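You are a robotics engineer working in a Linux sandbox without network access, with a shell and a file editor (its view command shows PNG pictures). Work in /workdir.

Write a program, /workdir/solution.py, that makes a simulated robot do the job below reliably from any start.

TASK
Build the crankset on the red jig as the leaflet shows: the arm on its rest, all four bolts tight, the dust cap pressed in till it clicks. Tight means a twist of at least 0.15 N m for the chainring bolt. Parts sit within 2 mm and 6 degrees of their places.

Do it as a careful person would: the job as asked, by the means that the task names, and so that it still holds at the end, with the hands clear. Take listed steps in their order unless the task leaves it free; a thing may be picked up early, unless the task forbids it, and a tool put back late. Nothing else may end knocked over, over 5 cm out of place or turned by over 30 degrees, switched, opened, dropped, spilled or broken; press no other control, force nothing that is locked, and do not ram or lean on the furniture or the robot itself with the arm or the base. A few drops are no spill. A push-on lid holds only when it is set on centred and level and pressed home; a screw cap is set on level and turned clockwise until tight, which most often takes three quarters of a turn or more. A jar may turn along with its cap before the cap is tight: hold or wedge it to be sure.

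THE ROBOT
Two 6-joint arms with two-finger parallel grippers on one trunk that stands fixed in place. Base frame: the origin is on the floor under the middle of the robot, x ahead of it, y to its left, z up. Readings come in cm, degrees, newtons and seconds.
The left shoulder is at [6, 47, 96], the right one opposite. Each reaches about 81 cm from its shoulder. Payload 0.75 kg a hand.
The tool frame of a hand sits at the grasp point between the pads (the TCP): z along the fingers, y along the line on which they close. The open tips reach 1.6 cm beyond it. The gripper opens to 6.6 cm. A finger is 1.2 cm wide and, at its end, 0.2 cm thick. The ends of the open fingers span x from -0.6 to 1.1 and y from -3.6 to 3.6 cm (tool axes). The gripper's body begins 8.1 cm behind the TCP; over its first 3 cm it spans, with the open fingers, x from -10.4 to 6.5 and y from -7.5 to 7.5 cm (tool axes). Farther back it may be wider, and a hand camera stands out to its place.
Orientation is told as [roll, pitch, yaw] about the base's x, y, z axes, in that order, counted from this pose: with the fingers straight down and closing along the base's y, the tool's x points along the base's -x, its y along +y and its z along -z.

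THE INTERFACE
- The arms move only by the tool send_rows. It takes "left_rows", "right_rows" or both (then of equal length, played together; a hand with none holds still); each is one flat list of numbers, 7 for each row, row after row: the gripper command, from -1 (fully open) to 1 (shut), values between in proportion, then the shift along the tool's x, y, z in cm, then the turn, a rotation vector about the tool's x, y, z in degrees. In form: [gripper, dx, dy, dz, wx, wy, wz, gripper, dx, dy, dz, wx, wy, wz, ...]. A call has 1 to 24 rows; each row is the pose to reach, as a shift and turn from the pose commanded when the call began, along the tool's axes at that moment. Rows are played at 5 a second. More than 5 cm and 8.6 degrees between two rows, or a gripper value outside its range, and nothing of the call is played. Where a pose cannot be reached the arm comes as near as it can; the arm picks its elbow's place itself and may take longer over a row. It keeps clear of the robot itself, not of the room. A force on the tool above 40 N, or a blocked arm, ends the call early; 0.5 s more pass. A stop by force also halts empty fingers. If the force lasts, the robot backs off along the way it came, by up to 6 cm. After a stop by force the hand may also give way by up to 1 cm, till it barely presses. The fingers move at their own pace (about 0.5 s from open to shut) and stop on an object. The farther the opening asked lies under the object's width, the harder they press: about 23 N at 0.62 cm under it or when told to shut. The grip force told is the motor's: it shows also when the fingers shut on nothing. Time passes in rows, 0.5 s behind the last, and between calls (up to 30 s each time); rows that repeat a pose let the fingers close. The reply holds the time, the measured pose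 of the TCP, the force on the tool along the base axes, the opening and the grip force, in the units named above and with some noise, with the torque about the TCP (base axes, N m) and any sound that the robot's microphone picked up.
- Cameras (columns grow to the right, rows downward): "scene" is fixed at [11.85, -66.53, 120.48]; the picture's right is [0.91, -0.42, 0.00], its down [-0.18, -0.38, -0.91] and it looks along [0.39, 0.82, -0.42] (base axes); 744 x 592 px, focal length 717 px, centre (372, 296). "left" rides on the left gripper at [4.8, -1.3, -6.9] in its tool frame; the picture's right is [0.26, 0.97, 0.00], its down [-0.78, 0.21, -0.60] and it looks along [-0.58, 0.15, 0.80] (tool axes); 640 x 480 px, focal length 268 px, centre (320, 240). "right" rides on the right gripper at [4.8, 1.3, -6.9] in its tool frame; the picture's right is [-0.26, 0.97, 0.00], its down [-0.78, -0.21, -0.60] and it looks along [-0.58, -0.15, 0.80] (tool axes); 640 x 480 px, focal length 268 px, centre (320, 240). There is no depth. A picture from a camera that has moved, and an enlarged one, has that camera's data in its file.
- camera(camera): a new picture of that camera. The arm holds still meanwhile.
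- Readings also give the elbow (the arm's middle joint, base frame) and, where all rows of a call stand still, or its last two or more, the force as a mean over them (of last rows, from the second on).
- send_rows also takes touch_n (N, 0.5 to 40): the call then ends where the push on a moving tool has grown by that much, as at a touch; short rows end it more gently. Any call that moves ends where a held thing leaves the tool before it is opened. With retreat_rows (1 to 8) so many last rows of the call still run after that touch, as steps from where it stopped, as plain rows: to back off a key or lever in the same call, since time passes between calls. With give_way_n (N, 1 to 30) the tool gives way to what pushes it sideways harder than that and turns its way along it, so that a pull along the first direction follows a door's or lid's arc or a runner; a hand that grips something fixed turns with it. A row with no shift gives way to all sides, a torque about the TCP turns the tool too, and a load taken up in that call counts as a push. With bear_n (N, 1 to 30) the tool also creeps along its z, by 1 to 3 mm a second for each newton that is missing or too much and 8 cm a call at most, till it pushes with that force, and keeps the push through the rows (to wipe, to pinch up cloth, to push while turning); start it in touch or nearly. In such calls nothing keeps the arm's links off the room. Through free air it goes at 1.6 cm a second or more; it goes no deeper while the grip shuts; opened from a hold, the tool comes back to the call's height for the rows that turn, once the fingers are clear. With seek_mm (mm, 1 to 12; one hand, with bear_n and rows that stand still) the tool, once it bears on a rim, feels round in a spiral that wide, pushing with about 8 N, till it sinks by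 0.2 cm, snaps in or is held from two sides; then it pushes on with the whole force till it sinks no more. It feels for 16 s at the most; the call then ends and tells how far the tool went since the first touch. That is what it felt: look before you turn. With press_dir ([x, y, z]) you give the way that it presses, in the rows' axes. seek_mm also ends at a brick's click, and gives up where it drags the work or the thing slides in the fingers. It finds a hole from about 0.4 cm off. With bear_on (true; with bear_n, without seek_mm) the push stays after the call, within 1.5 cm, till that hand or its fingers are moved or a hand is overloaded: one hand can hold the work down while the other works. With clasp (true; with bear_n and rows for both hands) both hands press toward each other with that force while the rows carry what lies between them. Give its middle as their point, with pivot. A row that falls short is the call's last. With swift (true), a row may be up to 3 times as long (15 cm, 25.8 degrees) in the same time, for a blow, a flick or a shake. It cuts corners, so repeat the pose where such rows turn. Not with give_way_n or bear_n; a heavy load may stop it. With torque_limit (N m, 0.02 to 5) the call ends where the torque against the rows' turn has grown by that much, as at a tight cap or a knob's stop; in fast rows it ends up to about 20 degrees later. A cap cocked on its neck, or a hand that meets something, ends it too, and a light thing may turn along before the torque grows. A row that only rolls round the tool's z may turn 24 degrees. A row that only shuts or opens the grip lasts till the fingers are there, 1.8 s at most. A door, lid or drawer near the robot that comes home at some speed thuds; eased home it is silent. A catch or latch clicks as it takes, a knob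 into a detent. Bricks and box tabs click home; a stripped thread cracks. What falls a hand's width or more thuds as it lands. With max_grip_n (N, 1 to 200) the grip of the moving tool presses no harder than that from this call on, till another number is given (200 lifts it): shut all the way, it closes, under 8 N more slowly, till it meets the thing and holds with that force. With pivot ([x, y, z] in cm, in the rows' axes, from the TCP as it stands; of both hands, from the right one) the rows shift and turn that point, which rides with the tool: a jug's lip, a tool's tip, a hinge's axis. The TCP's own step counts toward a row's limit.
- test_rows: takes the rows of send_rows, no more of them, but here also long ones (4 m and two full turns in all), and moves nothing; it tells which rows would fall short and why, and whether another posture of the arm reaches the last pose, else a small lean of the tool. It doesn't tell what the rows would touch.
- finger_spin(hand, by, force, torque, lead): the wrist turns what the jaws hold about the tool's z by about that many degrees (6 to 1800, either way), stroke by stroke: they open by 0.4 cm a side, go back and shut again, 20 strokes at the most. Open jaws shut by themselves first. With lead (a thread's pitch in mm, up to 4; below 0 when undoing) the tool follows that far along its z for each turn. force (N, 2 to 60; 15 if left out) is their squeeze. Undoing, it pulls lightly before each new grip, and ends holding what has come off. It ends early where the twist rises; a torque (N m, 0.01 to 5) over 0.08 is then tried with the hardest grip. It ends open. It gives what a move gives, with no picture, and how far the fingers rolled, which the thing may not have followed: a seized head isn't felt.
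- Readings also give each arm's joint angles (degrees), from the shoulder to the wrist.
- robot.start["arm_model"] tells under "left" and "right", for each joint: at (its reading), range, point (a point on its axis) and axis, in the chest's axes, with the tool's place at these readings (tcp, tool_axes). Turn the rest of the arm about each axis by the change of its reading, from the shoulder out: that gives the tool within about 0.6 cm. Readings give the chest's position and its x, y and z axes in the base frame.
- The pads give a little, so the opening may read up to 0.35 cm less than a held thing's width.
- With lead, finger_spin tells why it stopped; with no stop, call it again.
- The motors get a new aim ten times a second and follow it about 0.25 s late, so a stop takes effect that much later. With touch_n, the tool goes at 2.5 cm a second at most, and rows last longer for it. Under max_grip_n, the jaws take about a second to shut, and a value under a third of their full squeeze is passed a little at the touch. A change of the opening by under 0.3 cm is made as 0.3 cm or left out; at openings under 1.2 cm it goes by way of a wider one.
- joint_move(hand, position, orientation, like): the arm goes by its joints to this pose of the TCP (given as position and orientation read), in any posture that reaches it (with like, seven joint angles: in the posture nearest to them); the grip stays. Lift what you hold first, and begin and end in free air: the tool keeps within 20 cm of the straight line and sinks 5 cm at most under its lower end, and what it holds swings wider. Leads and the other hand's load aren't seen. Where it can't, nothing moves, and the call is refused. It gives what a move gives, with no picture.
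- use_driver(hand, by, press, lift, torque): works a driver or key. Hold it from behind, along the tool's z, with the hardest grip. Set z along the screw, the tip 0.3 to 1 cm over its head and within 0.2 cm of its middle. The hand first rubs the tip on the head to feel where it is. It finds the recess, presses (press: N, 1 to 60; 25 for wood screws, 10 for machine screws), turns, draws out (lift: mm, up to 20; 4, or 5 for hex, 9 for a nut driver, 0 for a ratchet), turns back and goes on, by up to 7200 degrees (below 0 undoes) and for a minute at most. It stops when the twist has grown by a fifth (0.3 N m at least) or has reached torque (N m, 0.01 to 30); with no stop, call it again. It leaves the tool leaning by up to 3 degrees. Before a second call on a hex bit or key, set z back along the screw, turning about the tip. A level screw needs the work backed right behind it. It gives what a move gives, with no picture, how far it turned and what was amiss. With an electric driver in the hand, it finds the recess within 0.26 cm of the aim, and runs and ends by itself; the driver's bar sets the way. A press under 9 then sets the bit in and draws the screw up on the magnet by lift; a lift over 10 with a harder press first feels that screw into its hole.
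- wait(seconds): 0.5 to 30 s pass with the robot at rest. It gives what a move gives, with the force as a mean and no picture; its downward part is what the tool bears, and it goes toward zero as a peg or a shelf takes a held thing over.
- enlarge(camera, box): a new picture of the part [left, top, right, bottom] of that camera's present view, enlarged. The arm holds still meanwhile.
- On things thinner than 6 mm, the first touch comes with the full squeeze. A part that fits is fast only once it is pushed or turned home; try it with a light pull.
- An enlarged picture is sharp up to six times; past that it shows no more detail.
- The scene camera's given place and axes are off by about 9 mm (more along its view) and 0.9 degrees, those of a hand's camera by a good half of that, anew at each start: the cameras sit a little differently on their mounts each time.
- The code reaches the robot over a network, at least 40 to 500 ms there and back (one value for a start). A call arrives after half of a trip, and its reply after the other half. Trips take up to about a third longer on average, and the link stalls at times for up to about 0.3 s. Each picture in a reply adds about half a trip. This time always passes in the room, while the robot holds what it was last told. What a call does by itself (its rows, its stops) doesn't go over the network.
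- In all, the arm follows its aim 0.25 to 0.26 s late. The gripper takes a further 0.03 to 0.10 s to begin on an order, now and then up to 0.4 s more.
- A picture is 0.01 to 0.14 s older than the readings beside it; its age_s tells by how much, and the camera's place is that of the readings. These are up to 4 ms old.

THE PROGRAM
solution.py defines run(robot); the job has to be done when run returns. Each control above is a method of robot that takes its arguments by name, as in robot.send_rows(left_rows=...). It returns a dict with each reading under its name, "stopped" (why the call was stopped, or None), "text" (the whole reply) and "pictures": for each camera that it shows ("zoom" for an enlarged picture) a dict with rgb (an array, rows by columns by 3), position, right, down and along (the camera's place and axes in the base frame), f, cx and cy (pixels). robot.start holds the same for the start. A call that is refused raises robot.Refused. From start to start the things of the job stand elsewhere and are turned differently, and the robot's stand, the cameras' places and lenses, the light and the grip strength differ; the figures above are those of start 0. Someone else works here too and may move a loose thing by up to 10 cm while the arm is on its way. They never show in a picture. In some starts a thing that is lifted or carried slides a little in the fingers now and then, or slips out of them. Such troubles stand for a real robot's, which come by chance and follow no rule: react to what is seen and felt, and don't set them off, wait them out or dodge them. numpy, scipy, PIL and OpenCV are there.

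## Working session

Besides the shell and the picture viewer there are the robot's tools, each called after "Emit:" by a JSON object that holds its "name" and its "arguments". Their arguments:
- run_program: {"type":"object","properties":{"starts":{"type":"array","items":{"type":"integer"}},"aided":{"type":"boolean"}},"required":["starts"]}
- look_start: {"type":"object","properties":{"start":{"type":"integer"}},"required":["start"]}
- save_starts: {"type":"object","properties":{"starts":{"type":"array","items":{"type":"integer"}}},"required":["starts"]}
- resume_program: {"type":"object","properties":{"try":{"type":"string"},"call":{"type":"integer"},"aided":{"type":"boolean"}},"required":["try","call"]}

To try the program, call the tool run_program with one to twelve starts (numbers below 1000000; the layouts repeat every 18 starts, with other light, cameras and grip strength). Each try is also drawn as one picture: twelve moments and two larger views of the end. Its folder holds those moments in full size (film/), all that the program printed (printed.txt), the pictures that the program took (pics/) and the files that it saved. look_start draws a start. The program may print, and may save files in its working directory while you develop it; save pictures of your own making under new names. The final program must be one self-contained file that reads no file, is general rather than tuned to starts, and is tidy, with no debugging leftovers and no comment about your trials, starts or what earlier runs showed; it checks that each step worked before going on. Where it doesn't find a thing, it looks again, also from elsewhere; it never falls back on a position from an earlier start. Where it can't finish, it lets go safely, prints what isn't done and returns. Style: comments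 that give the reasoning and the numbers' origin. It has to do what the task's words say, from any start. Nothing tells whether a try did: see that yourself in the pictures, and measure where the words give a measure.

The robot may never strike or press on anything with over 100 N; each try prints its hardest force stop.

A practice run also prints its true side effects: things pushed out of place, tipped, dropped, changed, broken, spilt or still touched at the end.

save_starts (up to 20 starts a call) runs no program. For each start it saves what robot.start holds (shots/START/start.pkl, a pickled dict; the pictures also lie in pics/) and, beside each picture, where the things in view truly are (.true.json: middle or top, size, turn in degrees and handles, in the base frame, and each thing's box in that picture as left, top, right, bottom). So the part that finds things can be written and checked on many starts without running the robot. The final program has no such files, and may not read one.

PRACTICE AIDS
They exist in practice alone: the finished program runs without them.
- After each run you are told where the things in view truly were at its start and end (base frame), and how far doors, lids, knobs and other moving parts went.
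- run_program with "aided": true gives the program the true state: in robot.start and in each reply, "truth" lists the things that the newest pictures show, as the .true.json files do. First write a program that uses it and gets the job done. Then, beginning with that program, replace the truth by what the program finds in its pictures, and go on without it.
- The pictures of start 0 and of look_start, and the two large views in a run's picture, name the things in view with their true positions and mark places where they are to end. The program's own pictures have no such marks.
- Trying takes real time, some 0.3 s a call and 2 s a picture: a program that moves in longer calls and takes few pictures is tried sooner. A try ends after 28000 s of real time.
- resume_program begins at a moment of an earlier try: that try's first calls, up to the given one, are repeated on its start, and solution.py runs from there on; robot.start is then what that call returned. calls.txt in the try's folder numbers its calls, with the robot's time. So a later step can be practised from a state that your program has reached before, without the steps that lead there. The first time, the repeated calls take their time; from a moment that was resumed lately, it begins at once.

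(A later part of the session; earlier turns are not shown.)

```bash
cd /workdir; ls runs | tail -8; grep -n "push\|swung\|drag\|MISHAP\|  jig\|drawn" runs/038_start62/dbg.txt | cut -c1-220 | tail -90; cat dev/e22.py; cat dev/e25.py; ls dev
```

```text
037_start10
037_start15
037_start2
037_start9
038_start60
038_start62
038_start64
038_start69
656:[976 1694 87m]    drag 1 [0.69 0.42 0.23 0.95] [ 0.13  0.   -0.    0.09 -0.11 -0.09] [-16.0, 6.3, 7.9]
657:[977 1694 87m]    drag 2 [1.   0.54 0.24 1.02] [ 0.39  0.   -0.03  0.17 -0.27 -0.19] [-22.6, 9.4, 14.7]
658:[978 1695 88m]    drag 2 [1.   0.55 0.25 0.88] [ 0.76  0.   -0.1   0.2  -0.47 -0.19] [-25.4, 9.0, 12.8]
659:[979 1696 88m]    drag 2 [0.99 0.55 0.25 1.21] [ 1.17  0.   -0.17  0.13 -0.68 -0.05] [-20.9, 7.0, 13.4]
660:[980 1697 88m]    drag 2 [0.98 0.55 0.25 1.21] [ 1.53  0.   -0.23  0.2  -0.89 -0.13] [-26.4, 8.8, 12.3]
661:[981 1698 88m]    drag 2 [0.91 0.59 0.27 1.04] [ 1.89  0.   -0.28  0.27 -1.11 -0.2 ] [-21.7, 6.2, 15.9]
662:[982 1699 88m]    drag 2 [0.9  0.6  0.27 1.  ] [ 2.29  0.   -0.33  0.24 -1.28 -0.15] [-27.7, 6.7, 14.6]
663:[983 1699 88m]    drag 2 [0.9  0.6  0.28 1.24] [ 2.71  0.   -0.37  0.15 -1.44 -0.03] [-32.2, 8.5, 16.7]
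664:[984 1701 88m] MISHAP the left arm stopped: stopped in row 1 (left hand): the force on the tool passed its limit at 40 N (the readings are from after the stop); the commanded pose is now the measured one 
665:[991 1708 88m]   jig 0.298 [2.52 0.79 5.42 0.17 1.33 5.94]
666:[993 1712 89m]   jig 0.266 [2.51 0.78 5.42 0.23 0.6  5.99]
667:[993 1712 89m]   push [ 5 50] 6.776 [-13.61  43.76 100.69 -77.81  50.36 130.83]
668:[997 1723 89m]    drag 0 [-0.02 -0.03  0.05  0.16] [0. 0. 0. 0. 0. 0.] [-10.1, 1.1, 4.6]
669:[998 1724 89m]    drag 1 [ 0.17  0.09 -0.01  0.4 ] [-0.04  0.    0.04 -0.03 -0.05 -0.  ] [-11.4, 2.0, 5.0]
670:[999 1725 89m]    drag 2 [ 0.49  0.21 -0.01  0.64] [-0.01  0.    0.04 -0.07 -0.11  0.01] [-15.4, 3.9, 8.4]
671:[1000 1726 89m]    drag 3 [ 0.81  0.33 -0.01  1.23] [ 0.12  0.   -0.05 -0.1  -0.16 -0.  ] [-19.8, 5.0, 10.3]
672:[1001 1727 89m]    drag 4 [1.13 0.45 0.   1.51] [ 0.32  0.   -0.16 -0.26 -0.3   0.09] [-26.7, 8.5, 15.9]
673:[1002 1728 89m]    drag 4 [1.12 0.46 0.06 1.66] [ 0.57  0.   -0.37 -0.34 -0.47  0.06] [-26.0, 8.5, 14.6]
674:[1003 1728 89m]    drag 4 [1.11 0.47 0.07 1.73] [ 0.83  0.   -0.53 -0.48 -0.65  0.09] [-31.3, 11.3, 16.2]
675:[1004 1729 89m]    drag 4 [1.1  0.47 0.07 1.73] [ 1.09  0.   -0.66 -0.65 -0.86  0.14] [-29.5, 9.9, 17.0]
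676:[1005 1730 89m] MISHAP the left arm stopped: stopped in row 1 (left hand): the force on the tool passed its limit at 40 N (the readings are from after the stop); the commanded pose is now the measured one 
677:[1012 1740 90m]   jig 0.286 [   2.65    0.86    5.45    0.97   -0.15 -174.37]
678:[1014 1743 90m]   jig 0.272 [2.68 0.84 5.39 0.11 1.09 6.26]
679:[1014 1743 90m]   push [50 25] 8.665 [-28.7   34.69 104.61 -22.99  18.71  31.02]
680:[1018 1752 90m]    drag 0 [0.33 0.2  0.11 0.42] [0. 0. 0. 0. 0. 0.] [-13.7, 5.8, 4.8]
681:[1019 1752 90m]    drag 1 [0.65 0.35 0.15 0.87] [ 0.15  0.    0.   -0.11 -0.09  0.1 ] [-16.4, 5.6, 5.6]
682:[1020 1753 90m]    drag 2 [0.99 0.5  0.22 1.21] [ 0.41  0.   -0.02 -0.22 -0.27  0.19] [-21.0, 7.7, 10.5]
683:[1021 1754 90m]    drag 2 [0.99 0.53 0.26 1.38] [ 0.79  0.   -0.15 -0.22 -0.39  0.16] [-23.3, 8.4, 10.1]
684:[1022 1755 90m]    drag 2 [0.98 0.54 0.26 1.42] [ 1.13  0.   -0.25 -0.1  -0.55 -0.01] [-22.4, 7.7, 11.9]
685:[1023 1756 91m]    drag 2 [0.97 0.54 0.26 1.32] [ 1.46  0.   -0.32  0.02 -0.75 -0.18] [-27.0, 8.1, 11.7]
686:[1024 1757 91m]    drag 2 [0.96 0.55 0.27 1.35] [ 1.8   0.   -0.4   0.13 -0.95 -0.32] [-24.5, 6.9, 14.6]
687:[1025 1757 91m]    drag 2 [0.95 0.55 0.28 0.96] [ 2.12  0.   -0.46  0.28 -1.17 -0.51] [-28.6, 7.6, 14.0]
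688:[1026 1758 91m]    drag 2 [0.79 0.53 0.27 0.99] [ 2.47  0.   -0.51  0.32 -1.38 -0.51] [-23.2, 4.0, 11.1]
689:[1027 1759 91m]    drag 3 [0.85 0.6  0.29 0.71] [ 2.78  0.   -0.56  0.43 -1.49 -0.61] [-23.7, 3.6, 6.0]
690:[1028 1760 91m]    drag 3 [0.4  0.48 0.29 0.63] [ 3.19  0.   -0.65  0.38 -1.55 -0.49] [-26.2, 2.9, 5.9]
691:[1029 1761 91m]    drag 4 [0.7  0.59 0.29 0.94] [ 3.47  0.   -0.61  0.33 -1.6  -0.42] [-30.7, 6.2, 12.1]
692:[1030 1762 91m]    drag 5 [0.3  0.48 0.29 0.45] [ 3.8   0.   -0.67  0.47 -1.64 -0.55] [-26.3, 2.2, 6.0]
693:[1031 1763 91m]    drag 6 [0.61 0.59 0.29 0.84] [ 4.03  0.   -0.64  0.53 -1.63 -0.56] [-32.1, 4.5, 11.1]
694:[1032 1763 91m]    drag 7 [-0.32 -0.22  0.17 -0.35] [ 4.38  0.   -0.67  0.52 -1.67 -0.54] [-21.4, -0.2, 7.5]
695:[1036 1768 92m]   jig 0.258 [  2.54   1.08   5.3    0.07   0.02 -72.64]
696:[1036 1768 92m]   swung -10.799 [ -2.88  -6.69   0.     0.     0.   -14.68]
697:[1036 1768 92m]   push [60 25] 0.14 [-46.18  48.11  76.52  -0.61  31.65  -5.39]
698:[1040 1776 92m]    drag 0 [-0.04  0.07 -0.17  0.13] [0. 0. 0. 0. 0. 0.] [-10.5, 9.3, 3.3]
699:[1041 1777 92m]    drag 1 [-0.06  0.1  -0.19  0.17] [ 0.02  0.    0.01 -0.03 -0.    0.  ] [-10.3, 10.3, 3.8]
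700:[1042 1778 92m]    drag 2 [-0.1   0.14 -0.14  0.14] [ 0.06  0.    0.04 -0.1  -0.02  0.03] [-11.2, 10.4, 2.4]
701:[1043 1778 92m]    drag 3 [ 0.01  0.08 -0.14 -0.  ] [ 0.1   0.    0.12 -0.18 -0.05  0.06] [-10.0, 10.3, 3.1]
702:[1044 1779 92m]    drag 4 [-0.02 -0.03 -0.06  0.04] [ 0.14  0.    0.13 -0.22 -0.06  0.11] [-11.6, 11.6, 3.2]
703:[1045 1780 92m]    drag 5 [-0.01  0.01 -0.1  -0.08] [ 0.08  0.    0.06 -0.11  0.01  0.01] [-12.3, 11.1, 4.0]
704:[1046 1781 92m]    drag 6 [ 0.29  0.18 -0.    0.12] [ 0.05  0.    0.02 -0.04  0.06 -0.03] [-14.0, 12.5, 2.8]
705:[1047 1782 92m]    drag 7 [0.56 0.1  0.05 0.18] [ 0.13  0.   -0.02  0.05  0.07 -0.06] [-19.1, 16.8, 6.0]
706:[1048 1783 92m]    drag 8 [0.85 0.22 0.21 0.45] [ 0.27  0.   -0.13  0.14 -0.01 -0.08] [-22.4, 19.7, 6.8]
707:[1049 1783 92m]    drag 9 [1.18 0.3  0.31 0.72] [ 0.49  0.   -0.13  0.28 -0.26 -0.13] [-25.1, 21.9, 8.3]
708:[1050 1784 92m]    drag 9 [1.08 0.43 0.28 0.98] [ 0.82  0.   -0.19  0.42 -0.52 -0.18] [-16.9, 13.1, 7.5]
709:[1051 1785 92m]    drag 9 [1.07 0.45 0.3  0.87] [ 1.19  0.   -0.24  0.45 -0.69 -0.21] [-29.3, 23.9, 8.5]
710:[1052 1786 92m]    drag 9 [0.99 0.54 0.28 0.98] [ 1.57  0.   -0.22  0.48 -0.95 -0.2 ] [-22.3, 16.2, 6.3]
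711:[1053 1787 92m]    drag 9 [0.82 0.69 0.25 0.95] [ 1.96  0.   -0.2   0.51 -1.1  -0.22] [-14.6, 6.9, 6.8]
712:[1054 1788 92m]    drag 9 [0.81 0.69 0.26 1.08] [ 2.33  0.   -0.18  0.54 -1.13 -0.25] [-16.6, 7.7, 6.4]
713:[1055 1788 92m]    drag 9 [0.81 0.7  0.26 0.96] [ 2.67  0.   -0.15  0.64 -1.16 -0.34] [-21.3, 11.5, 6.4]
714:[1056 1789 93m]    drag 9 [0.8  0.71 0.27 0.65] [ 3.    0.   -0.11  0.77 -1.19 -0.44] [-15.0, 5.3, 6.6]
715:[1057 1790 93m]    drag 9 [0.79 0.71 0.26 0.63] [ 3.32  0.   -0.07  0.92 -1.22 -0.48] [-21.1, 9.6, 7.4]
716:[1058 1791 93m]    drag 9 [0.8  0.71 0.26 0.73] [ 3.68  0.   -0.02  0.98 -1.25 -0.45] [-25.0, 13.0, 5.8]
717:[1059 1792 93m]    drag 9 [0.79 0.72 0.27 1.02] [ 4.04  0.    0.03  1.05 -1.29 -0.45] [-15.4, 1.8, 5.7]
718:[1060 1792 93m]    drag 9 [0.79 0.73 0.26 0.53] [ 4.38  0.    0.09  1.16 -1.33 -0.55] [-25.6, 10.0, 5.4]
719:[1061 1793 93m]    drag 9 [0.77 0.73 0.27 0.78] [ 4.75  0.    0.15  1.2  -1.38 -0.48] [-24.9, 8.7, 6.4]
720:[1062 1794 93m]    drag 9 [0.78 0.73 0.27 0.63] [ 5.11  0.    0.23  1.24 -1.42 -0.48] [-24.0, 7.3, 5.6]
721:[1063 1795 93m]    drag 9 [0.77 0.74 0.27 0.69] [ 5.47  0.    0.3   1.3  -1.47 -0.44] [-17.2, -0.8, 7.1]
722:[1064 1796 93m]    drag 9 [0.77 0.74 0.25 0.89] [ 5.84  0.    0.38  1.33 -1.52 -0.41] [-16.2, -2.6, 7.4]
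723:[1065 1797 93m]    drag 9 [0.76 0.75 0.26 0.85] [ 6.21  0.    0.44  1.39 -1.54 -0.43] [-17.5, -3.0, 7.2]
724:[1066 1798 93m] MISHAP the left arm stopped: stopped in row 1 (left hand): the arm was blocked; the commanded pose is now the measured one 
726:[1073 1805 94m]   jig 0.291 [ 3.02  0.23  5.22 -0.16  1.51  3.26]
727:[1073 1805 94m]   push [45 30] 7.583 [-26.51  36.77 102.5  -41.78  16.99  54.12]
728:[1077 1814 94m]    drag 0 [0.1  0.11 0.02 0.09] [0. 0. 0. 0. 0. 0.] [-9.3, 3.9, 4.1]
729:[1078 1814 94m]    drag 1 [ 0.11 -0.    0.05 -0.07] [ 0.04  0.   -0.01  0.07 -0.02 -0.05] [-9.1, 4.3, 3.9]
730:[1079 1815 94m]    drag 2 [0.23 0.12 0.01 0.22] [ 0.07  0.   -0.02 -0.02 -0.03  0.07] [-11.2, 4.7, 4.4]
731:[1080 1816 94m]    drag 3 [0.53 0.28 0.11 0.7 ] [ 0.19  0.   -0.05 -0.23 -0.05  0.28] [-15.4, 5.6, 7.6]
732:[1081 1817 94m]    drag 4 [0.87 0.47 0.25 1.18] [ 0.37  0.   -0.13 -0.24 -0.11  0.26] [-18.9, 7.2, 9.9]
733:[1082 1818 94m]    drag 5 [1.19 0.62 0.33 1.72] [ 0.64  0.   -0.22 -0.25 -0.28  0.23] [-26.2, 8.2, 10.7]
734:[1083 1818 94m]    drag 5 [1.17 0.63 0.35 1.61] [ 1.03  0.   -0.37 -0.33 -0.46  0.22] [-28.4, 9.8, 13.9]
735:[1084 1819 94m]    drag 5 [1.18 0.64 0.34 1.46] [ 1.41  0.   -0.49 -0.39 -0.67  0.2 ] [-30.9, 10.0, 13.5]
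736:[1085 1820 94m]    drag 5 [1.08 0.66 0.33 1.37] [ 1.79  0.   -0.62 -0.43 -0.88  0.22] [-26.4, 7.1, 11.2]
737:[1086 1821 94m]    drag 5 [1.06 0.65 0.35 1.62] [ 2.15  0.   -0.73 -0.38 -1.05  0.15] [-28.8, 7.6, 13.0]
738:[1087 1822 94m]    drag 5 [1.04 0.66 0.34 1.12] [ 2.5   0.   -0.83 -0.34 -1.24  0.04] [-30.7, 7.5, 13.4]
739:[1088 1823 94m]    drag 5 [0.55 0.52 0.34 0.9 ] [ 2.87  0.   -0.94 -0.31 -1.41  0.04] [-23.5, 2.7, 7.2]
740:[1089 1823 94m]    drag 6 [0.87 0.65 0.34 1.04] [ 3.13  0.   -1.   -0.06 -1.39 -0.24] [-32.5, 5.2, 9.9]
741:[1090 1824 94m]    drag 6 [0.73 0.63 0.31 1.03] [ 3.51  0.   -1.15  0.15 -1.37 -0.45] [-28.3, 2.9, 5.4]
742:[1091 1825 95m]    drag 7 [0.43 0.53 0.2  0.37] [ 3.85  0.   -1.24  0.3  -1.38 -0.61] [-29.2, 3.4, 15.2]
743:[1092 1826 95m]    drag 8 [0.33 0.56 0.17 0.37] [ 4.14  0.   -1.26  0.27 -1.38 -0.5 ] [-28.7, 2.0, 6.7]
744:[1093 1827 95m]    drag 9 [0.63 0.67 0.17 1.  ] [ 4.46  0.   -1.28  0.2  -1.29 -0.39] [-32.6, 2.7, 10.1]
745:[1094 1828 95m]    drag 10 [-0.13  0.14  0.04 -0.01] [ 4.82  0.   -1.34  0.22 -1.3  -0.43] [-25.2, -0.9, 6.7]
746:[1098 1833 95m]   jig 0.259 [2.63 0.27 5.24 0.1  0.57 9.67]
def _steps(job):
    return [(s[0],s[1] and not s[0].startswith('running'),*s[2:]) for s in _S(job)]
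_S=Job.steps; Job.steps=_steps; TRIES=5
class Late(Exception): pass
_dbg=dbg
def dbg(*a):
    _dbg(*a)
    if time.time()-T0>LIMIT*60: raise Late('wall time')
LIMIT=95
def ORDER(job,steps,first):
    yield 0
    rng=np.random.default_rng(int(job.jig_home[0,3]*100))
    b=job.of_kind(BOLT)[0]; b.fitted=True; b.pose=job.hole(0,BOLT_SEAT)
    yield from (23,24,29,30)
    for k in range(3):
        if time.time()-T0<5.0*60 and not job.key_is_out:
            yield 23
            job.right.held=job.right.held@shift(*rng.normal(0,(.35,.2,0))); dbg('perturbed')
            yield 30
LIMIT=7.5
base.py
cal4.pkl
cal4.py
e1.py
e10.py
e11.py
e12.py
e13.py
e14.py
e15.py
e16.py
e17.py
e18.py
e19.py
e2.py
e20.py
e21.py
e22.py
e23.py
e24.py
e25.py
e3.py
e4.py
e5.py
e6.py
e7.py
e8.py
e9.py
fake.py
fitfing.py
fitjig.py
jigposes.pkl
kin.py
kin2.py
lb.py
log.py
main.py
map.py
mk.sh
mock.py
mounts.pkl
off.py
plan18.py
sheet.py
sub.py
sur.py
t1.py
t2.py
t3.py
t4.py
t5.py
vis.py
```

```bash
cd /workdir; sed -n 1,75p src/d_shapes.py; sed -n 225,331p src/d_shapes.py; cat src/f_room.py
```

```text
# ---------------------------------------------------------------------------------------------
# The things of the job, with their measured sizes.  A shape gives the edges seen from `eye`.
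# ---------------------------------------------------------------------------------------------

TABLE = 74.0
HOLE_ANGLES = (45.0, 135.0, 225.0, 315.0)
HOLES = polar(5.2, np.array(HOLE_ANGLES))  # a 104 mm bolt circle

# Jig: origin on the table amid the four posts, x toward the rest.
PLATE = np.array([(-6.18, -6.18), (18.98, -6.18), (18.98, 6.18), (-6.18, 6.18)])
PLATE_TOP, POST_TOP, POST_RADIUS = 1.16, 4.2, 1.205
POCKET_FLATS = 1.44
REST_X, REST_TOP = 14.5, 6.3
JIG_DRUMS = ([(x, y, POST_RADIUS, PLATE_TOP, POST_TOP) for x, y, _ in HOLES]
             + [(REST_X, 0, POST_RADIUS, PLATE_TOP, REST_TOP)])

# Crank board: origin on the table under its middle, x along the crank's arm, y away from us.
BOARD = np.array([(-16.0, -10.0), (16.0, -10.0), (16.0, 10.0), (-16.0, 10.0)])
BOARD_TOP = 1.7


def hexagon(flats, first_corner=0.0):
    return polar(flats / np.sqrt(3), first_corner + 60 * np.arange(6))


def finger_edges(width):
    """The three sharp outlines of each finger: its end, its back and its outer front."""
    edges = []
    for s in (1, -1):
        def point(x, out, z):
            return x, s * (width / 2 + out), z
        for a, b, count in ((point(0.78, 0, 1.6), point(-0.15, 0, 1.6), 8),
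                            (point(-0.15, 0, 1.6), point(-2.3, 0.594, -4.5), 20),
                            (point(1.68, 1.97, -2.5), point(0.816, 0.244, 1.6), 20)):
            edges.append(segment(*((b, a) if s > 0 else (a, b)), count, 0.8 / count))
    return np.vstack(edges)


def jig_shape(eye):
    edges = [prism(PLATE, 0.2, PLATE_TOP, eye, 22, 0.04), arc((REST_X, 0, REST_TOP), POST_RADIUS, 20)]
    for hole in HOLES:
        edges.append(arc(hole + POST_TOP * UP, POST_RADIUS, 30))
    return unhidden(np.vstack(edges), eye, JIG_DRUMS)


def board_shape(eye):
    return prism(BOARD, 0.25, BOARD_TOP, eye, 36, 0.03)


def about(shape, m):
    """The same shape, told in a frame that lies at m in its own."""
    return lambda eye: moved(inv(m), shape(apply(m, eye)))


NUT_FLATS, FLANGE, NUT_HEIGHT, BARREL = 1.4, 0.3, 1.68, 0.492
SPACER_RADIUS, SPACER_HEIGHT = 0.79, 0.355
BOLT_LENGTH, SHANK_LENGTH, HEAD_RADIUS, SHANK_RADIUS = 1.9, 1.1, 0.65, 0.39
CAP_RADIUS, CAP_HEIGHT, PLUG_LENGTH = 1.4, 1.3, 0.6
KEY_FLATS, HANDLE_HEIGHT, HOLDER_RADIUS = 0.6, 10.9, 1.4
HANDLE_BODY = (np.vstack([np.eye(3), -np.eye(3)]), ball(HANDLE_HEIGHT * UP, np.array([4, 0.9, 0.9])))
RING_THICKNESS, SPIDER_THICKNESS, HUB_TOP = 0.3, 0.5, 2.7

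# Heights over the table at which the parts sit on the jig.
NUT_SEAT = POST_TOP - FLANGE
NUT_TOP = NUT_SEAT + NUT_HEIGHT
SPACER_SEAT = POST_TOP + RING_THICKNESS
LARGE_RING_SEAT = SPACER_SEAT + 0.4
CRANK_SEAT = LARGE_RING_SEAT + RING_THICKNESS
SPIDER_TOP = CRANK_SEAT + SPIDER_THICKNESS
BOLT_SEAT = SPIDER_TOP - SHANK_LENGTH


def post_shape(eye):
    return np.vstack([arc((0, 0, 0), POST_RADIUS, 48),
                      prism(hexagon(POCKET_FLATS, 30), 0, 0, np.zeros(3), 6, 0.15)])
SPIDER_OUTLINE = np.vstack([moved(turn(2, a), LOBE_OUTLINE) for a in HOLE_ANGLES])
SPIDER_HOLES = np.vstack([arc(hole + SPIDER_THICKNESS * UP, 0.53, 16) for hole in HOLES])
ARM_OUTLINE = np.vstack([segment((2, -1.79, 0), (17, -1.14, 0), 26, 0.02),
                         arc((17, 0, 0), 1.14, 10, -85, 85),
                         segment((17, 1.14, 0), (2, 1.79, 0), 26, 0.02)])
ARM_BODY = ([(0, 0, 1), (0, 0, -1), (-1, 0, 0), (1, 0, 0), (0.04, 1, 0), (0.04, -1, 0)],
            [(0, 0, 2.6), (0, 0, 1.1), (0, 0, 0), (18, 0, 0), (0, 1.9, 0), (0, -1.9, 0)])


def past_crank_arm(edges, eye):
    """Those edges, in the crank's frame, which its arm and its hub do not hide."""
    return unhidden(edges[~behind(edges[:, :3], eye, ARM_BODY, 0.1)], eye, [(0, 0, 2.0, 0.6, HUB_TOP)])


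def crank_shape(eye):
    """The crank: origin amid the spider's underside, x along the arm."""
    spider = past_crank_arm(np.vstack([plate(SPIDER_OUTLINE, 0.02, SPIDER_THICKNESS, eye), SPIDER_HOLES]), eye)
    return np.vstack([spider, plate(ARM_OUTLINE, 1.23, 2.57, eye), arc((17, 0, 2.57), 0.77, 12),
                      arc((0, 0, HUB_TOP), 1.87, 24), arc((0, 0, HUB_TOP), 1.145, 24)])


# ---------------------------------------------------------------------------------------------
# How each kind of part is taken.  Grasps are tabled by heading (in the part's frame) and lean.
# ---------------------------------------------------------------------------------------------

HEADING_STEP = 10
HEADINGS = np.arange(0, 360, HEADING_STEP)
LEANS = np.arange(0, 56, 5)


def grasp_at(point, heading, lean):
    """The fingers astride `point`, their lowest corners level with it.

    A finger's end runs from x = -0.15 to 0.8.  Leaning, the part goes toward the lower corner.
    """
    sine = np.sin(np.radians(lean))
    drop = (0.475 - 0.4 * abs(sine)) * abs(sine)
    return shift(*(point + drop * UP)) @ tool_axes(heading, lean) @ shift(-0.32 - 0.4 * sine, 0, -1.6)


class Kind:
    """width: between the pads.  period: the turn that leaves it the same.  blocks: its bulk.
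    grip(heading): where the fingers' ends go and which way the hand leans (1 or -1), or None."""

    def __init__(self, name, shape, width, period, blocks, grip):
        self.name, self.shape, self.width, self.period = name, shape, width, period
        self.blocks = np.array(blocks, float)
        self.round = period == HEADING_STEP
        x, _, _, half, _, radius, _, top = self.blocks[0]
        self.middle, self.size = np.array([x, 0, top / 2]), np.hypot(half + radius, top / 2)
        self.small = self.size < 3
        self.depth_tolerance = 0.07 if top < 1 else 0.14
        self.upright, self.forms, self.tilts = self, [self], (0,)
        self.grasps = np.tile(np.eye(4), (len(HEADINGS), len(LEANS), 1, 1))
        self.taken = np.array([grip(heading) is not None for heading in HEADINGS])
        for i in np.flatnonzero(self.taken):
            point, way = grip(HEADINGS[i])
            self.grip_x = point[0]
            self.grasps[i] = [grasp_at(np.array(point), HEADINGS[i], way * lean) for lean in LEANS]

    def may_lie(self, shape, tilts, height, grip, slant):
        """Add the form in which it lies on its side, its foot toward x and `height` up.

        The hand comes from the top end's side, `grip` from the foot, camera down or camera up.
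        Let go with less than `slant`, the part rocks onto its foot.
        """
        lie = shift(self.middle[2], 0, height) @ turn(1, -np.mean(tilts)) @ turn(2, 30)
        point = (self.middle[2] - grip, 0, 0.12)
        form = Kind(self.name, about(shape, inv(lie)), self.width, 360,
                    [(0, 0, 0, 0.25, 0, 0.75, 0, 1.4)], {0: (point, 1), 180: (point, -1)}.get)
        form.upright, form.tilts = self, np.mean(tilts) - tilts
        form.stood = np.array([shift(z=0.012 * s) @ turn(1, -s) @ turn(2, 30) @ inv(lie)
                               for s in np.linspace(0, slant, 4)])
        self.forms.append(form)


def pillar(x, y, radius, bottom, top):
    """A block is (x, y, yaw, half length, half width, corner radius, bottom, top)."""
    return x, y, 0, 0, 0, radius, bottom, top


def rim_grip(radius):
    """A ring is pinched across its rim, midway between two lobes."""
    return lambda h: (polar(radius, h + 90, -0.15), 1) if h % 90 == 0 else None


NUT = Kind("sleeve nut", nut_shape, 2 * BARREL, 60, [pillar(0, 0, 0.8, 0, NUT_HEIGHT)],
           lambda h: ((0, 0, 0.55), 1))
SPACER = Kind("spacer", spacer_shape, 2 * SPACER_RADIUS, HEADING_STEP,
              [pillar(0, 0, SPACER_RADIUS, 0, SPACER_HEIGHT + 0.2)], lambda h: ((0, 0, 0.0), 1))
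BOLT = Kind("bolt", bolt_shape, 2 * HEAD_RADIUS, HEADING_STEP,
            [pillar(0, 0, HEAD_RADIUS, 0, BOLT_LENGTH)], lambda h: ((0, 0, 1.3), 1))
CAP = Kind("dust cap", cap_shape, 2 * CAP_RADIUS, HEADING_STEP,
           [pillar(0, 0, CAP_RADIUS, 0, CAP_HEIGHT)], lambda h: ((0, 0, 0.68), 1))
SMALL_RING = Kind("small chainring", ring_shape(32, 5.5, 6.45, 6.74), 0.95, 90,
                  [pillar(0, 0, 6.74, 0, RING_THICKNESS)], rim_grip(6.05))
LARGE_RING = Kind("large chainring", ring_shape(40, 6.8, 8.06, 8.35), 1.26, 90,
                  [pillar(0, 0, 8.35, 0, RING_THICKNESS)], rim_grip(7.5))
CRANK = Kind("crank", crank_shape, 3.4, 360,
             [(8.5, 0, 0, 8.5, 0, 1.7, 1.2, HUB_TOP), (0, 0, 45, 5.2, 0, 1.1, 0, SPIDER_THICKNESS),
              (0, 0, 135, 5.2, 0, 1.1, 0, SPIDER_THICKNESS)],
             lambda h: ((4.5, 0, 1.15), 1) if h % 180 == 0 else None)
CRANK_FEET = np.array([(3.0, -2.2), (3.0, 2.2), (17.0, 0.0)])  # it tips onto its arm's end
KEY = Kind("hex key", key_shape, 1.8, 180,
           [(0, 0, 0, 3.1, 0, 0.9, 10, 11.8), pillar(0, 0, 0.35, 0, 10)], lambda h: None)
NUT.may_lie(nut_side_shape, (99,), 0.74, 1.1, 24)
BOLT.may_lie(bolt_side_shape, (89, 73), 0.44, 1.45, 6)  # flat on its head, or down on its tip
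# ---------------------------------------------------------------------------------------------
# Keeping clear.  The room is a list of upright blocks, the hand a list of balls.
# ---------------------------------------------------------------------------------------------

NO_BLOCKS = np.zeros((0, 8))
TABLE_BLOCK = np.array([(50, 0, 0, 80, 120, 0, 0, TABLE)], float)
ROBOT_BLOCKS = np.array([(0, 0, 0, 18, 70, 0, 0, 86), pillar(6, 47, 13, 0, 100), pillar(6, -47, 13, 0, 100)])
# Each group begins with its slab.  The leaflet stands behind the jig, leaning back.
JIG_BLOCKS = np.array([(6.4, 0, 0, 12.6, 6.2, 0, 0, PLATE_TOP), (0, 27, 0, 22, 8, 0, 0, 22)]
                      + [pillar(*d) for d in JIG_DRUMS])

# The ring board: origin midway between the rings, which lie on two rails.
RING_STAND, RING_SPACING = 2.9, 18.4
RING_BOARD_BLOCKS = np.array([(-0.7, 0, 0, 18.5, 10, 0, 0, BOARD_TOP), (-0.7, 0, 0, 17, 5.5, 0, 0, 2.55)])

# The places on the crank board.  The hex key stands in a holder, its handle across the board;
# it counts as a wall, since the hand comes down from above.
CRANK_STAND = shift(-10.45, 4.6, 2.5)
SPACER_PEGS = [shift(x, -3.6, 2.7) for x in (-2.1, 1.9, 5.9, 9.9)]
BOLT_CUPS = [shift(x, y, 2.0) for x in (-14.1, -10.1) for y in (-7.8, -3.6)]
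KEY_STAND, HOLDER_DEPTH = flat(13.5, 5.5, BOARD_TOP, 90), 4.3
BOARD_BLOCKS = np.array([(0, 0, 0, 16, 10, 0, 0, BOARD_TOP), pillar(13.5, 5.5, HOLDER_RADIUS, 0, 6.0),
                         (13.5, 5.5, 90, 3.2, 0, 1.1, 0, 13.6),
                         pillar(-10.45, 4.6, 1.6, 0, 2.5), pillar(4.0, 4.6, 1.2, 0, 3.7)]
                        + [pillar(*p[:2, 3], 0.65, 0, 2.65) for p in SPACER_PEGS]
                        + [pillar(*p[:2, 3], 1.0, 0, 3.1) for p in BOLT_CUPS])

# Balls (x, y, z, radius) in the tool frame, with some margin except at the fingers' ends.
# A finger's y counts from its inner face.
FINGER_BALLS = np.array([(0.1, 0.15, 1.25, 0.3), (0.55, 0.15, 1.25, 0.3), (0.0, 0.4, 0.5, 0.5),
                         (0.65, 0.4, 0.5, 0.5), (0.2, 0.7, -0.6, 1.0), (0.0, 1.3, -2.3, 1.7),
                         (-0.3, 1.8, -4.5, 2.4)])
BODY_BALLS = np.array([(-0.8, y, -7.9, 2.9) for y in (-6.5, -3.3, 0, 3.3, 6.5)]
                      + [(x, y, -9.9, 2.2) for x in (-2, 2) for y in (-6.2, -3.4, 3.4, 6.2)]
                      + [(5.3, y, -7.7, 2.0) for y in (-1.4, 1.4)]
                      + [(-8.3, 0, -10.3, 3.6), (-1, 0, -12, 3.8), (0, 0, -16, 3.8), (0, 0, -20, 4)])


def hand_balls(opening):
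    finger = FINGER_BALLS + (0, opening / 2, 0, 0)
    return np.vstack([finger, finger * (1, -1, 1, 1), BODY_BALLS])


def placed(pose, blocks):
    """The blocks of a thing that stands at this pose."""
    middles = apply(pose, np.c_[blocks[:, :2], np.zeros(len(blocks))])
    return np.c_[middles[:, :2], blocks[:, 2] + yaw_of(pose), blocks[:, 3:6],
                 blocks[:, 6:] + middles[:, 2:]]


def widened(blocks, margin):
    return blocks + (0, 0, 0, 0, 0, margin, -2, 2)


def corners_of(block):
    """Points that span a block."""
    x, y, yaw, half_x, half_y, radius, bottom, top = block
    rim = polar(1, np.arange(22.5, 360, 45))
    rim = 1.08 * radius * rim + np.sign(rim) * (half_x, half_y, 0)
    return np.vstack([apply(flat(x, y, z, yaw), rim) for z in (bottom, top)])


def within(block, points):
    """Which points lie over or under a block."""
    at = from_steps(np.pad(np.reshape(points, (-1, 3))[:, :2], ((0, 0), (0, 4))))
    return clearance([(*block[:6], -1, 1)], np.zeros((1, 4)), at) < 0


def underside(blocks):
    """Points (as balls) on the lower rims of a thing's blocks."""
    points = [apply(flat(x, y, bottom, yaw), polar(radius, np.arange(0, 360, 45)) + (along, 0, 0))
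              for x, y, yaw, half, _, radius, bottom, _ in blocks
              for along in np.linspace(-half, half, int(half) + 1)]
    return np.pad(np.vstack(points), ((0, 0), (0, 1)))


def clearance(blocks, balls, poses):
    """The least gap between the blocks and the balls, for each pose of the balls' frame."""
    poses = np.asarray(poses, np.float32)
    p = balls[:, :3].astype(np.float32) @ np.swapaxes(poses[..., :3, :3], -1, -2)
    p += poses[..., None, :3, 3]
    least = np.full(p.shape[:-1], np.inf, np.float32)
    low, high = p.reshape(-1, 3).min(0), p.reshape(-1, 3).max(0)
    for x, y, yaw, half_x, half_y, radius, bottom, top in blocks:
        if norm(np.clip((x, y), low[:2], high[:2]) - (x, y)) > half_x + half_y + radius + 7:
            continue  # too far off to matter
        local = np.abs((p[..., :2] - (x, y)) @ turn(2, yaw)[:2, :2]) - (half_x, half_y)
        side = norm(local.clip(0), axis=-1) + local.max(-1).clip(None, 0) - radius
        height = np.maximum(p[..., 2] - top, bottom - p[..., 2])
        gap = np.hypot(side.clip(0), height.clip(0)) + np.maximum(side, height).clip(None, 0)
        least = np.minimum(least, gap)
    return (least - balls[:, 3]).min(-1)
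```

```bash
cd /workdir; sed -n 150,302p src/i_handle.py; cat dev/mock.py
```

```text
            options.append((direct[i, j], arm, stood[i, j], spots[i]))
            turned = cheapest(kind, here, laid) + cheapest(kind, laid, there.min((0, 1))) + cost
            options.append((turned.min() + DETOUR, arm, spots[np.argmin(turned)], None))
        cost, arm, goal, standing = min(options, key=lambda option: option[0])
        dbg("  stand up", [round(o[0], 1) for o in options], goal[:3, 3])  # DEV
        if not np.isfinite(cost):
            raise Unreachable(f"the lying {kind.name} cannot be stood up")
        self.move(arm, part, goal)
        if standing is not None:
            part.kind, part.pose = kind.upright, standing

    def move(self, arm, part, goal):
        self.set_down(arm, self.pick(arm, part, goal))

    def fetch(self, part, goal):
        """Get a part into the left hand, wherever and however it lies; gives the goal as pick does."""
        if part.lost:
            self.search(part)
        for _ in range(3):
            if part.kind is not part.kind.upright:
                self.stand_up(part)
        if part.kind is not part.kind.upright:
            raise Mishap(f"the {part.kind.name} still lies on its side")
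        self.bring_in_reach(part, goal)
        return self.pick(self.left, part, goal)

    def look_at_load(self, arm, view):
        """Fit the part in the fingers; it may have slid along the pads and swung between them."""
        kind, pads = arm.load.kind, inv(arm.held) @ PADS
        spin, best = 0.01 if kind.round else 1.0, None
        for slide, swing in ((0.1, 2), (0.4, 9)):
            rock = 7 if kind is SPACER else 0.3 + 0.3 * swing  # a spacer is held along two lines
            found = find(view, about(kind.shape, pads), view.tool @ PADS,
                         (slide, 0.03 + 0.2 * slide, slide, rock, swing, spin), count=400 + 100 * swing)
            dbg("  load", found.share, to_steps(inv(view.tool @ PADS) @ found.pose))  # DEV
            if best is None or found.share > best.share + 0.08:
                best = found
            if best.share > 0.65:
                break
        arm.held = inv(view.tool) @ best.pose @ inv(pads)
        show("load", view, (kind.shape, view.tool @ arm.held))  # DEV

    def holds(self, arm, kind):
        """The pads give a little, and a bolt's head has flats."""
        return -0.45 < arm.width - kind.width < 0.25

    def pick(self, arm, part, goal):
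        """Take a part so that it can be set at `goal`; gives the goal as the grasp needs it turned."""
        kind = part.kind
        self.use(arm)
        grasp, _ = self.plan(arm, part, goal)
        arm.travel(self.room(), raised(part.pose @ grasp, 3.5), opening=kind.width + GAP)
        found = self.sight(arm, part, 1.2)
        if found.share < GOOD_SHARE:
            part.lost = True
            raise Mishap(f"the {kind.name} is not where it was")
        part.pose = raised(found.pose, part.pose[2, 3] - found.pose[2, 3])
        grasp, goal = self.plan(arm, part, goal)
        target = found.pose @ grasp
        arm.go(raised(target, 3.0), raised(target, 1.5), target, pace=2.5)
        miss = arm.settle(target, (0.2, kind.depth_tolerance))
        arm.grip(0)
        dbg("  gripped", miss, "width", arm.width, arm.reply[arm.side + "_grip_force"])  # DEV
        if not self.holds(arm, kind):
            raise Mishap(f"the {kind.name} is not in the fingers")
        held = inv(arm.tool) @ found.pose
        arm.load, arm.held = part, shift(0, (inv(grasp) - held)[1, 3], 0) @ held
        arm.go(raised(target, 1.0), raised(target, 2.2), pace=1.2, free=False)
        return goal

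    def let_go(self, arm):
        """Open the fingers and rise clear."""
        part, start = arm.load, arm.tool
        part.pose, arm.load = start @ arm.held, None
        arm.grip(part.kind.width + GAP)
        arm.go(raised(start, 1.2), raised(start, 3.0), pace=1.5, free=False)

    def view_of_load(self, arm, *more):
        """A picture of the part in the fingers and of these points, as large as they allow."""
        kind = arm.load.kind
        if not self.holds(arm, kind):
            raise Mishap(f"the {kind.name} has slipped from the fingers")
        if not kind.small:
            return arm.look()
        middle = apply(arm.tool @ arm.held, kind.middle)
        return arm.zoom(np.vstack([ball(middle, kind.size + 0.3), *more]))

    def set_down(self, arm, goal):
        """Put the part in the fingers on the table."""
        part = arm.load
        arm.travel(self.room(), raised(goal @ inv(arm.held), 1.5 + arm.table_rise))
        self.look_at_load(arm, self.view_of_load(arm))
        if part.kind.upright is BOLT and tilt_of(arm.tool @ arm.held @ inv(goal)) > 2:  # it topples at 14
            arm.go(raised(goal @ inv(arm.held), 1.2 + arm.table_rise), pace=1.0)
        tapper = Tapper(arm, raised(goal @ inv(arm.held), arm.table_rise), arm.held[:3, 3])
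        for _ in range(4):
            depth = tapper.land()[2]
            dbg("  down", depth, arm.table_rise, arm.reply[arm.side + "_contact_force"])  # DEV
            if depth < 0.2:
                break
            tapper.aim_at(raised(tapper.target, -depth))  # it has met nothing yet
        if part.kind.small and part.kind is part.kind.upright:
            arm.table_rise = np.clip((arm.tool @ arm.held - goal)[2, 3], -0.5, 0.6)
        self.let_go(arm)
        part.pose = flat(*part.pose[:2, 3], goal[2, 3], yaw_of(part.pose))

    def insert(self, arm, goal, entry, landmark, place, aside=(0, 0, 0), ledge=None):
        """Bring the part in the fingers into a close fit that begins `entry` over its seat `goal`.

        The part and a landmark (a shape at `place`) are measured in one picture, taken with the
        part a little `aside` where it would hide the landmark.  Pictures tell heights only within
        2 mm; where that will not do, the part first feels a `ledge`, a point told from the fit's
        mouth.  Gives the Tapper that got it in.
        """
        kind, seat = arm.load.kind, goal
        for attempt, short in enumerate((0.04, 0.08, 0.0, 0.04, 0.12, -0.04)):
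            for height in (1, 2.5, 4):  # from higher up, the crank's arm hides less of the landmark
                hover = shift(*aside) @ raised(seat, entry + height) @ inv(arm.held)
                if len(landmark(place_of(inv(place) @ hover @ arm.mount))) > 45:
                    break
            if attempt:
                arm.go(raised(arm.tool, 1.0), hover, pace=1.0, free=False)
            else:
                arm.travel(self.room(), raised(hover, 1.5), hover)
            view = self.view_of_load(arm, ball(raised(seat, entry)[:3, 3], kind.size + 0.4))
            self.look_at_load(arm, view)
            found = find(view, landmark, place, (0.08, 0.08, 0.05, 0.1, 0.1, 0.3))
            show("mark", view, (kind.shape, view.tool @ arm.held), (landmark, found.pose))  # DEV
            dbg("  mark", found.share, to_steps(inv(place) @ found.pose), "tilt", tilt_of(view.tool @ arm.held))  # DEV
            if found.share < 0.17:  # the part hides much of it: 0.3 and more is usual
                raise Mishap(f"the place for the {kind.name} is not where it was")
            seat = flat(*found.pose[:3, 3], yaw_of(found.pose)) @ inv(place) @ goal
            # Under load the hand creeps outward, so the aim is a little short, and it is varied.
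            mouth = shift(*polar(-short, arm.q[0], entry)) @ seat
            if kind.round:
                mouth = flat(*mouth[:3, 3], yaw_of(arm.tool @ arm.held))
            if any(aside) or height > 1 or tilt_of(arm.tool @ arm.held) > 1:
                arm.go(raised(mouth, 0.8) @ inv(arm.held), pace=1.0)
            tapper = Tapper(arm, mouth @ inv(arm.held), arm.held[:3, 3])
            if ledge is not None:
                tapper.aim_at(shift(*ledge) @ tapper.target)
                felt = tapper.feel(0.35)
                dbg("  ledge", felt)  # DEV
                tapper.aim_at(shift(*-ledge) @ tapper.target)
            for _ in range(5):
                depth = tapper.tap(0.3, 0.4)[2]
                if depth > 0.15:
                    return tapper
                if depth < -0.12:  # it has not come down yet
                    tapper.deepen(-depth)
        raise Mishap(f"the {kind.name} does not go in")


"""crash test of the late steps: ideal arms, simple contact, fits that return the guess"""
exec(open('/workdir/dev/off.py').read())
import traceback
KINDS=[f for k in(NUT,SPACER,BOLT,CAP,SMALL_RING,LARGE_RING,CRANK,KEY) for f in k.forms]
d,ck=sys.argv[1],sys.argv[2]
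R=Run(d); f=glob.glob(f'/workdir/runs/{d}/ck{ck}_*.pkl')[0]; call=int(f.split('_')[-1][:-4])
pic=dict(R.log[0][2]['pictures']['left']); pic['rgb']=cv2.imdecode(pic['rgb'],1)
class Fake:
    class Refused(Exception): pass
    notes=[]; n=0; t=0
    def rep(s,**k):
        s.n+=1; r={'stopped':None,'time':s.t,'heard':s.heard,'pictures':{}}
        for a in job.arms:
            m=shift(*-a.bias)@forward(a.shoulder,s.q[a.side])
            r[a.side+'_position']=m[:3,3]; r[a.side+'_orientation']=Rotation.from_matrix((m@FINGERS_DOWN)[:3,:3]).as_euler('xyz',degrees=True)
            r[a.side+'_width']=s.w[a.side]; r[a.side+'_grip_force']=20; r[a.side+'_contact_force']=np.zeros(3); r[a.side+'_ft_torque']=np.array([0,0,s.tw])
        return r
    def goto(s,a,aim):
        c=backward(a.shoulder,aim); c=c-(a.slack(c)-c); q=np.clip(s.q[a.side],c-PLAY,c+PLAY)
        if a is job.left and job.has_key(a):
            key=a.true_pose(q)@a.held; tip=key[:3,3]; floor=0; s.tw=0
            for b in job.of_kind(BOLT):
                if b.fitted:
                    r=norm((tip-b.pose[:3,3])[:2]); z=TABLE+BOLT_SEAT
                    if r<2: floor=z+(1.52 if r<.12 else 1.9 if r<.9 else 1.1)
                    if r<.3 and tip[2]<z+1.8:
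                        s.y0=yaw_of(key) if s.y0 is None else s.y0; s.tw=0.012*max(wrap(s.y0-yaw_of(key))-6,0)
            if floor and tip[2]>floor+.5: s.y0=None
            if tip[2]<floor: q=a.joints_for(raised(a.true_pose(q),floor-tip[2]))
        s.q[a.side]=q; s.aim[a.side]=aim; s.t+=.2
    def send_rows(s,left_rows=None,right_rows=None,swift=False,**k):
        a=job.left if left_rows else job.right; rows=np.reshape(left_rows or right_rows,(-1,7)); assert len(rows)<=24
        base=s.aim[a.side]; last=np.eye(4)
        for r in rows:
            m=from_steps(r[1:]); st=to_steps(inv(last)@m); last=m
            assert norm(st[:3])<=5*(1+2*swift) and norm(st[3:])<=(24 if norm(st[:5])<1e-4 else 8.6)*(1+2*swift),st
            s.goto(a,base@m); s.w[a.side]=max((1-r[0])*3.3,s.wid)
        s.t+=.5; return s.rep()
    def joint_move(s,hand,position,orientation,like):
        a=getattr(job,hand); s.goto(a,read_pose({'x_position':position,'x_orientation':orientation},'x')); s.t+=2; return s.rep()
    def shot(s,side):
        a=getattr(job,side); c=forward(a.shoulder,s.q[side])@nominal_mount(side); s.n+=1; s.t+=.3
        return {**pic,'position':c[:3,3],'right':c[:3,0],'down':c[:3,1],'along':c[:3,2],'f':a.lens[0],'cx':a.lens[1][0]+.5,'cy':a.lens[1][1]+.5}
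    def camera(s,camera): return {'pictures':{camera:s.shot(camera)}}
    def enlarge(s,camera,box):
        p=s.shot(camera); k=640/(box[2]-box[0]); p.update(f=p['f']*k,cx=(p['cx']-box[0])*k,cy=(p['cy']-box[1])*k); return {'pictures':{'zoom':p}}
ROBOT=Fake()
class Un(pickle.Unpickler):
    def persistent_load(s,p): return KINDS[p[1]] if p[0]=='k' else ROBOT if p[0]=='r' else R.log[call][2] if p[0]=='y' else globals()[p[1]]
job,first=Un(open(f,'rb')).load(); job.key_is_out=False; job.jig_home=shift(*eval(os.environ.get("J","0,0")))@job.jig
ROBOT.q={a.side:a.q for a in job.arms}; ROBOT.aim={a.side:a.aim for a in job.arms}; ROBOT.w={a.side:a.width for a in job.arms}; ROBOT.tw=0; ROBOT.heard=''; ROBOT.y0=None; ROBOT.wid=1.7
def find(view,shape,guess,*a,**k):
    n=len(view.edges_of(shape,guess)); tot=len(shape(apply(inv(guess),view.camera[:3,3])))
    high=shape is crown_shape and guess[2,3]>TABLE+BOLT_SEAT+.5
    if shape is crown_shape and not high: dbg('     crown in view',n,'of',tot)
    return Fit(guess,.2 if high else .8,n,[])
def fit(views,shape,pose,*a,**k): return Fit(pose,.8,60,[])
def find_slab(view,c,s,k,t,guess,*a): return Fit(guess,.8,60,[])
def match(view,kind,guess,radius): return Fit(guess,.8,60,[])
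def TRUTH(p): return []
V=len(sys.argv)>3
def dbg(*a):
    if V or a[0].startswith(('MISH','==','     crown')): print('[%d %.0f]'%(ROBOT.n,ROBOT.t),*[round(float(x),2) if isinstance(x,(float,np.floating)) else x for x in a])
for i,(text,vital,*step) in enumerate(job.steps()):
    if i<first or (text.startswith('tight') and not job.of_kind(BOLT)[step[1]].fitted): continue
    dbg('==',text)
    if text=='dust cap': ROBOT.wid=2.7
    if text.startswith('pressing'): ROBOT.heard='click'; ROBOT.wid=0
    try: job.persist(*step)
    except Mishap as e: print('GIVE UP',e)
job.withdraw(); print('end',ROBOT.n,ROBOT.t)
```

```bash
cd /workdir; sed -n 605,655p runs/038_start62/dbg.txt | cut -c1-170; grep -n "drawn\|  post" runs/038_start62/dbg.txt; ls runs/038_start62/*.pkl | tail -5; sed -n 1,60p dev/main.py
```

```text
[883 1561 81m] MISHAP the hex key does not go into its holder 
[889 1574 82m]   holder 0.569 [ 0.94 -0.22  0.   -0.    0.    0.  ] 49.386
[891 1576 82m]   tip 0.93 [ 0.62 -0.03  0.43] [ 0.1  -1.73  0.39]
[894 1579 82m]   key tap -0.124 4.4 [ 0.96 -0.14 -4.28 -0.04]
[895 1579 82m]   tip 0.86 [-0.42  0.23 -0.  ] [ 0.13 -1.17  0.36]
[900 1584 82m]   key tap -0.565 4.338 [ 0.55  0.02 -3.77 -0.46]
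[901 1586 82m]   key down [-0.01  0.1  -0.24  0.19]
[904 1588 82m]   tip 0.674 [-0.12  0.16 -0.  ] [ 0.19 -0.31  0.41]
[904 1588 82m] == 31 dust cap
[906 1594 83m]   way 0.379 left False
[906 1594 83m]   plan left 0.379 lean 10
[908 1598 83m]   sight dust cap 0.953 [ 0.05 -0.01 -0.09  0.04  0.02  0.  ]
[908 1598 83m]   plan left 0.379 lean 10
[910 1601 83m]      tap [-0.63 -0.83 -0.63] -0.275
[911 1602 83m]   gripped [-0.09 -0.05 -0.06 -0.27] width 2.65 27.2
[914 1606 83m]   load 0.933 [-0.13 -0.02 -0.05 -3.31  1.32 -0.  ]
[914 1606 83m]   mark 0.429 [ 0.13 -0.01 -0.03  0.    0.   -0.  ] tilt 3.566
[916 1609 83m]      tap [-0.77  0.73  2.25] -0.028
[919 1612 83m]   sight dust cap 0.943 [-0.09  0.01 -0.04 -0.06 -0.07 -0.  ]
[919 1612 83m] == 32 pressing the dust cap in
[919 1612 83m]   plan left 0.505 lean 15
[921 1613 83m]   sight dust cap 0.925 [-0.07  0.03 -0.07 -0.06 -0.08  0.  ]
[924 1619 84m]   pressed 10 [ 0.25 -0.13  0.19  0.21] True
[926 1623 84m]   pressed 16 [ 0.29 -0.16  0.21  0.04] True
[929 1625 84m]   sight dust cap 0.934 [-0.09  0.14 -0.17 -0.05 -0.06 -0.  ]
[929 1625 84m] == 33 pushing the jig back
[931 1627 84m]   jig 0.484 [ 0.04  0.03  5.23  0.03  0.07 -0.43]
[931 1627 84m]   push [95 45] 3.487 [ -47.83   38.06  110.05   83.31   37.46 -133.51]
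[935 1635 84m]    drag 0 [0.36 0.28 0.22 0.36] [0. 0. 0. 0. 0. 0.] [-9.7, 5.3, 5.8]
[936 1636 84m]    drag 1 [0.66 0.64 0.33 0.96] [ 0.21  0.   -0.01  0.06  0.01 -0.02] [-11.2, 4.2, 5.2]
[937 1637 84m]    drag 2 [0.96 0.92 0.37 1.43] [ 0.61  0.   -0.03  0.12  0.07 -0.04] [-17.1, 6.0, 7.3]
[938 1638 84m]    drag 2 [0.95 0.97 0.37 1.6 ] [ 1.19  0.   -0.1   0.15  0.15 -0.01] [-17.8, 4.7, 5.9]
[939 1638 85m]    drag 2 [0.94 0.98 0.37 1.66] [ 1.76  0.   -0.17  0.13  0.25  0.04] [-18.5, 3.9, 6.8]
[940 1639 85m]    drag 2 [0.94 0.99 0.37 1.46] [ 2.34  0.   -0.23  0.14  0.34  0.04] [-20.6, 4.5, 7.4]
[941 1640 85m]    drag 2 [0.93 0.98 0.37 1.39] [ 2.92  0.   -0.26  0.25  0.43 -0.02] [-20.0, 1.3, 6.4]
[942 1641 85m]    drag 2 [0.51 0.52 0.38 0.9 ] [ 3.5   0.   -0.26  0.42  0.51 -0.16] [-13.5, 0.4, 3.3]
[943 1642 85m]    drag 3 [0.45 0.04 0.37 0.02] [ 3.78  0.   -0.29  0.4   0.6  -0.12] [-24.4, 6.0, 8.2]
[944 1643 85m] MISHAP the left arm stopped: stopped in row 1 (left hand): the force on the tool passed its limit at 40 N (the readings are from after the stop); the comma
[951 1652 86m]   jig 0.26 [ 2.87  1.11  5.   -0.27  3.13  6.76]
[953 1656 86m]   jig 0.267 [2.65 1.04 5.41 0.05 1.32 8.12]
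[953 1656 86m]   push [20 40] 2.606 [-18.32  38.5  104.87 -75.12  34.84 115.64]
[957 1666 86m]    drag 0 [ 0.39  0.12 -0.    0.54] [0. 0. 0. 0. 0. 0.] [-16.3, 6.7, 10.4]
[958 1667 86m]    drag 1 [0.71 0.22 0.02 0.79] [ 0.04  0.   -0.05 -0.06 -0.11  0.03] [-18.0, 8.6, 14.2]
[959 1668 86m]    drag 2 [1.03 0.34 0.02 1.22] [ 0.15  0.   -0.18 -0.09 -0.27  0.03] [-29.1, 12.3, 17.6]
[960 1668 86m]    drag 2 [1.01 0.32 0.06 1.5 ] [ 0.34  0.   -0.35 -0.25 -0.46  0.15] [-23.4, 13.2, 19.0]
[961 1669 86m]    drag 2 [1.   0.31 0.06 1.57] [ 0.52  0.   -0.49 -0.43 -0.67  0.23] [-28.6, 14.0, 18.3]
[962 1670 87m] MISHAP the left arm stopped: stopped in row 1 (left hand): the force on the tool passed its limit at 44 N (the readings are from after the stop); the comma
[969 1680 87m]   jig 0.226 [   2.45    1.23    5.42   -2.45   -0.25 -169.53]
[971 1684 87m]   jig 0.244 [ 2.82  1.35  5.42 -0.1   2.27  5.93]
[971 1684 87m]   push [50 25] 4.841 [-29.27  34.37 105.28 -21.32  18.01  27.94]
[975 1693 87m]    drag 0 [0.39 0.23 0.14 0.53] [0. 0. 0. 0. 0. 0.] [-13.5, 6.3, 6.6]
62:[102 175 6m]   post [60 40] 6.733 53.346
95:[141 213 7m]   drawn [-3.27 -9.99  0.    0.    0.    3.53] [ -3.22 -10.2    0.     0.     0.    -0.  ]
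runs/038_start62/ck30_803.pkl
runs/038_start62/ck31_904.pkl
runs/038_start62/ck32_919.pkl
runs/038_start62/ck33_929.pkl
runs/038_start62/notes.pkl
import traceback
KINDS=[f for k in(NUT,SPACER,BOLT,CAP,SMALL_RING,LARGE_RING,CRANK,KEY) for f in k.forms]
class Pk(pickle.Pickler):
    def persistent_id(s,o):
        if isinstance(o,Kind): return ('k',KINDS.index(o))
        if isinstance(o,Log): return ('r',0)
        if isinstance(o,dict) and 'left_position' in o: return ('y',0)
        for c in (Job,Arm,Part):
            if o is c: return ('c',c.__name__)
class Un(pickle.Unpickler):
    def persistent_load(s,p): return KINDS[p[1]] if p[0]=='k' else ROBOT if p[0]=='r' else ROBOT.start if p[0]=='y' else globals()[p[1]]
def run(robot):
    robot=Log(robot); first=0
    try:
        job=Job(robot)
        if RESUME: job,first=Un(open(RESUME,'rb')).load()
        steps=job.steps(); i=first
        try:
            for i in ORDER(job,steps,first):
                Pk(open('ck%02d_%d.pkl'%(i,robot.n),'wb')).dump((job,i)); dbg('==',i,steps[i][0]); robot.save()
                try: job.persist(*steps[i][2:])
                except Mishap as e:
                    if steps[i][1]: raise
                    print('SKIP',steps[i][0],e); dbg('SKIP',e)
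            print('DONE')
        except Mishap as e: print('GIVE UP at',steps[i][0],e); dbg('GIVE UP',e)
        job.withdraw(); dbg('END')
    except Exception: print(traceback.format_exc()[-900:])
    finally: robot.save()
def ORDER(job,steps,first): return range(first,len(steps))
RESUME=None
```

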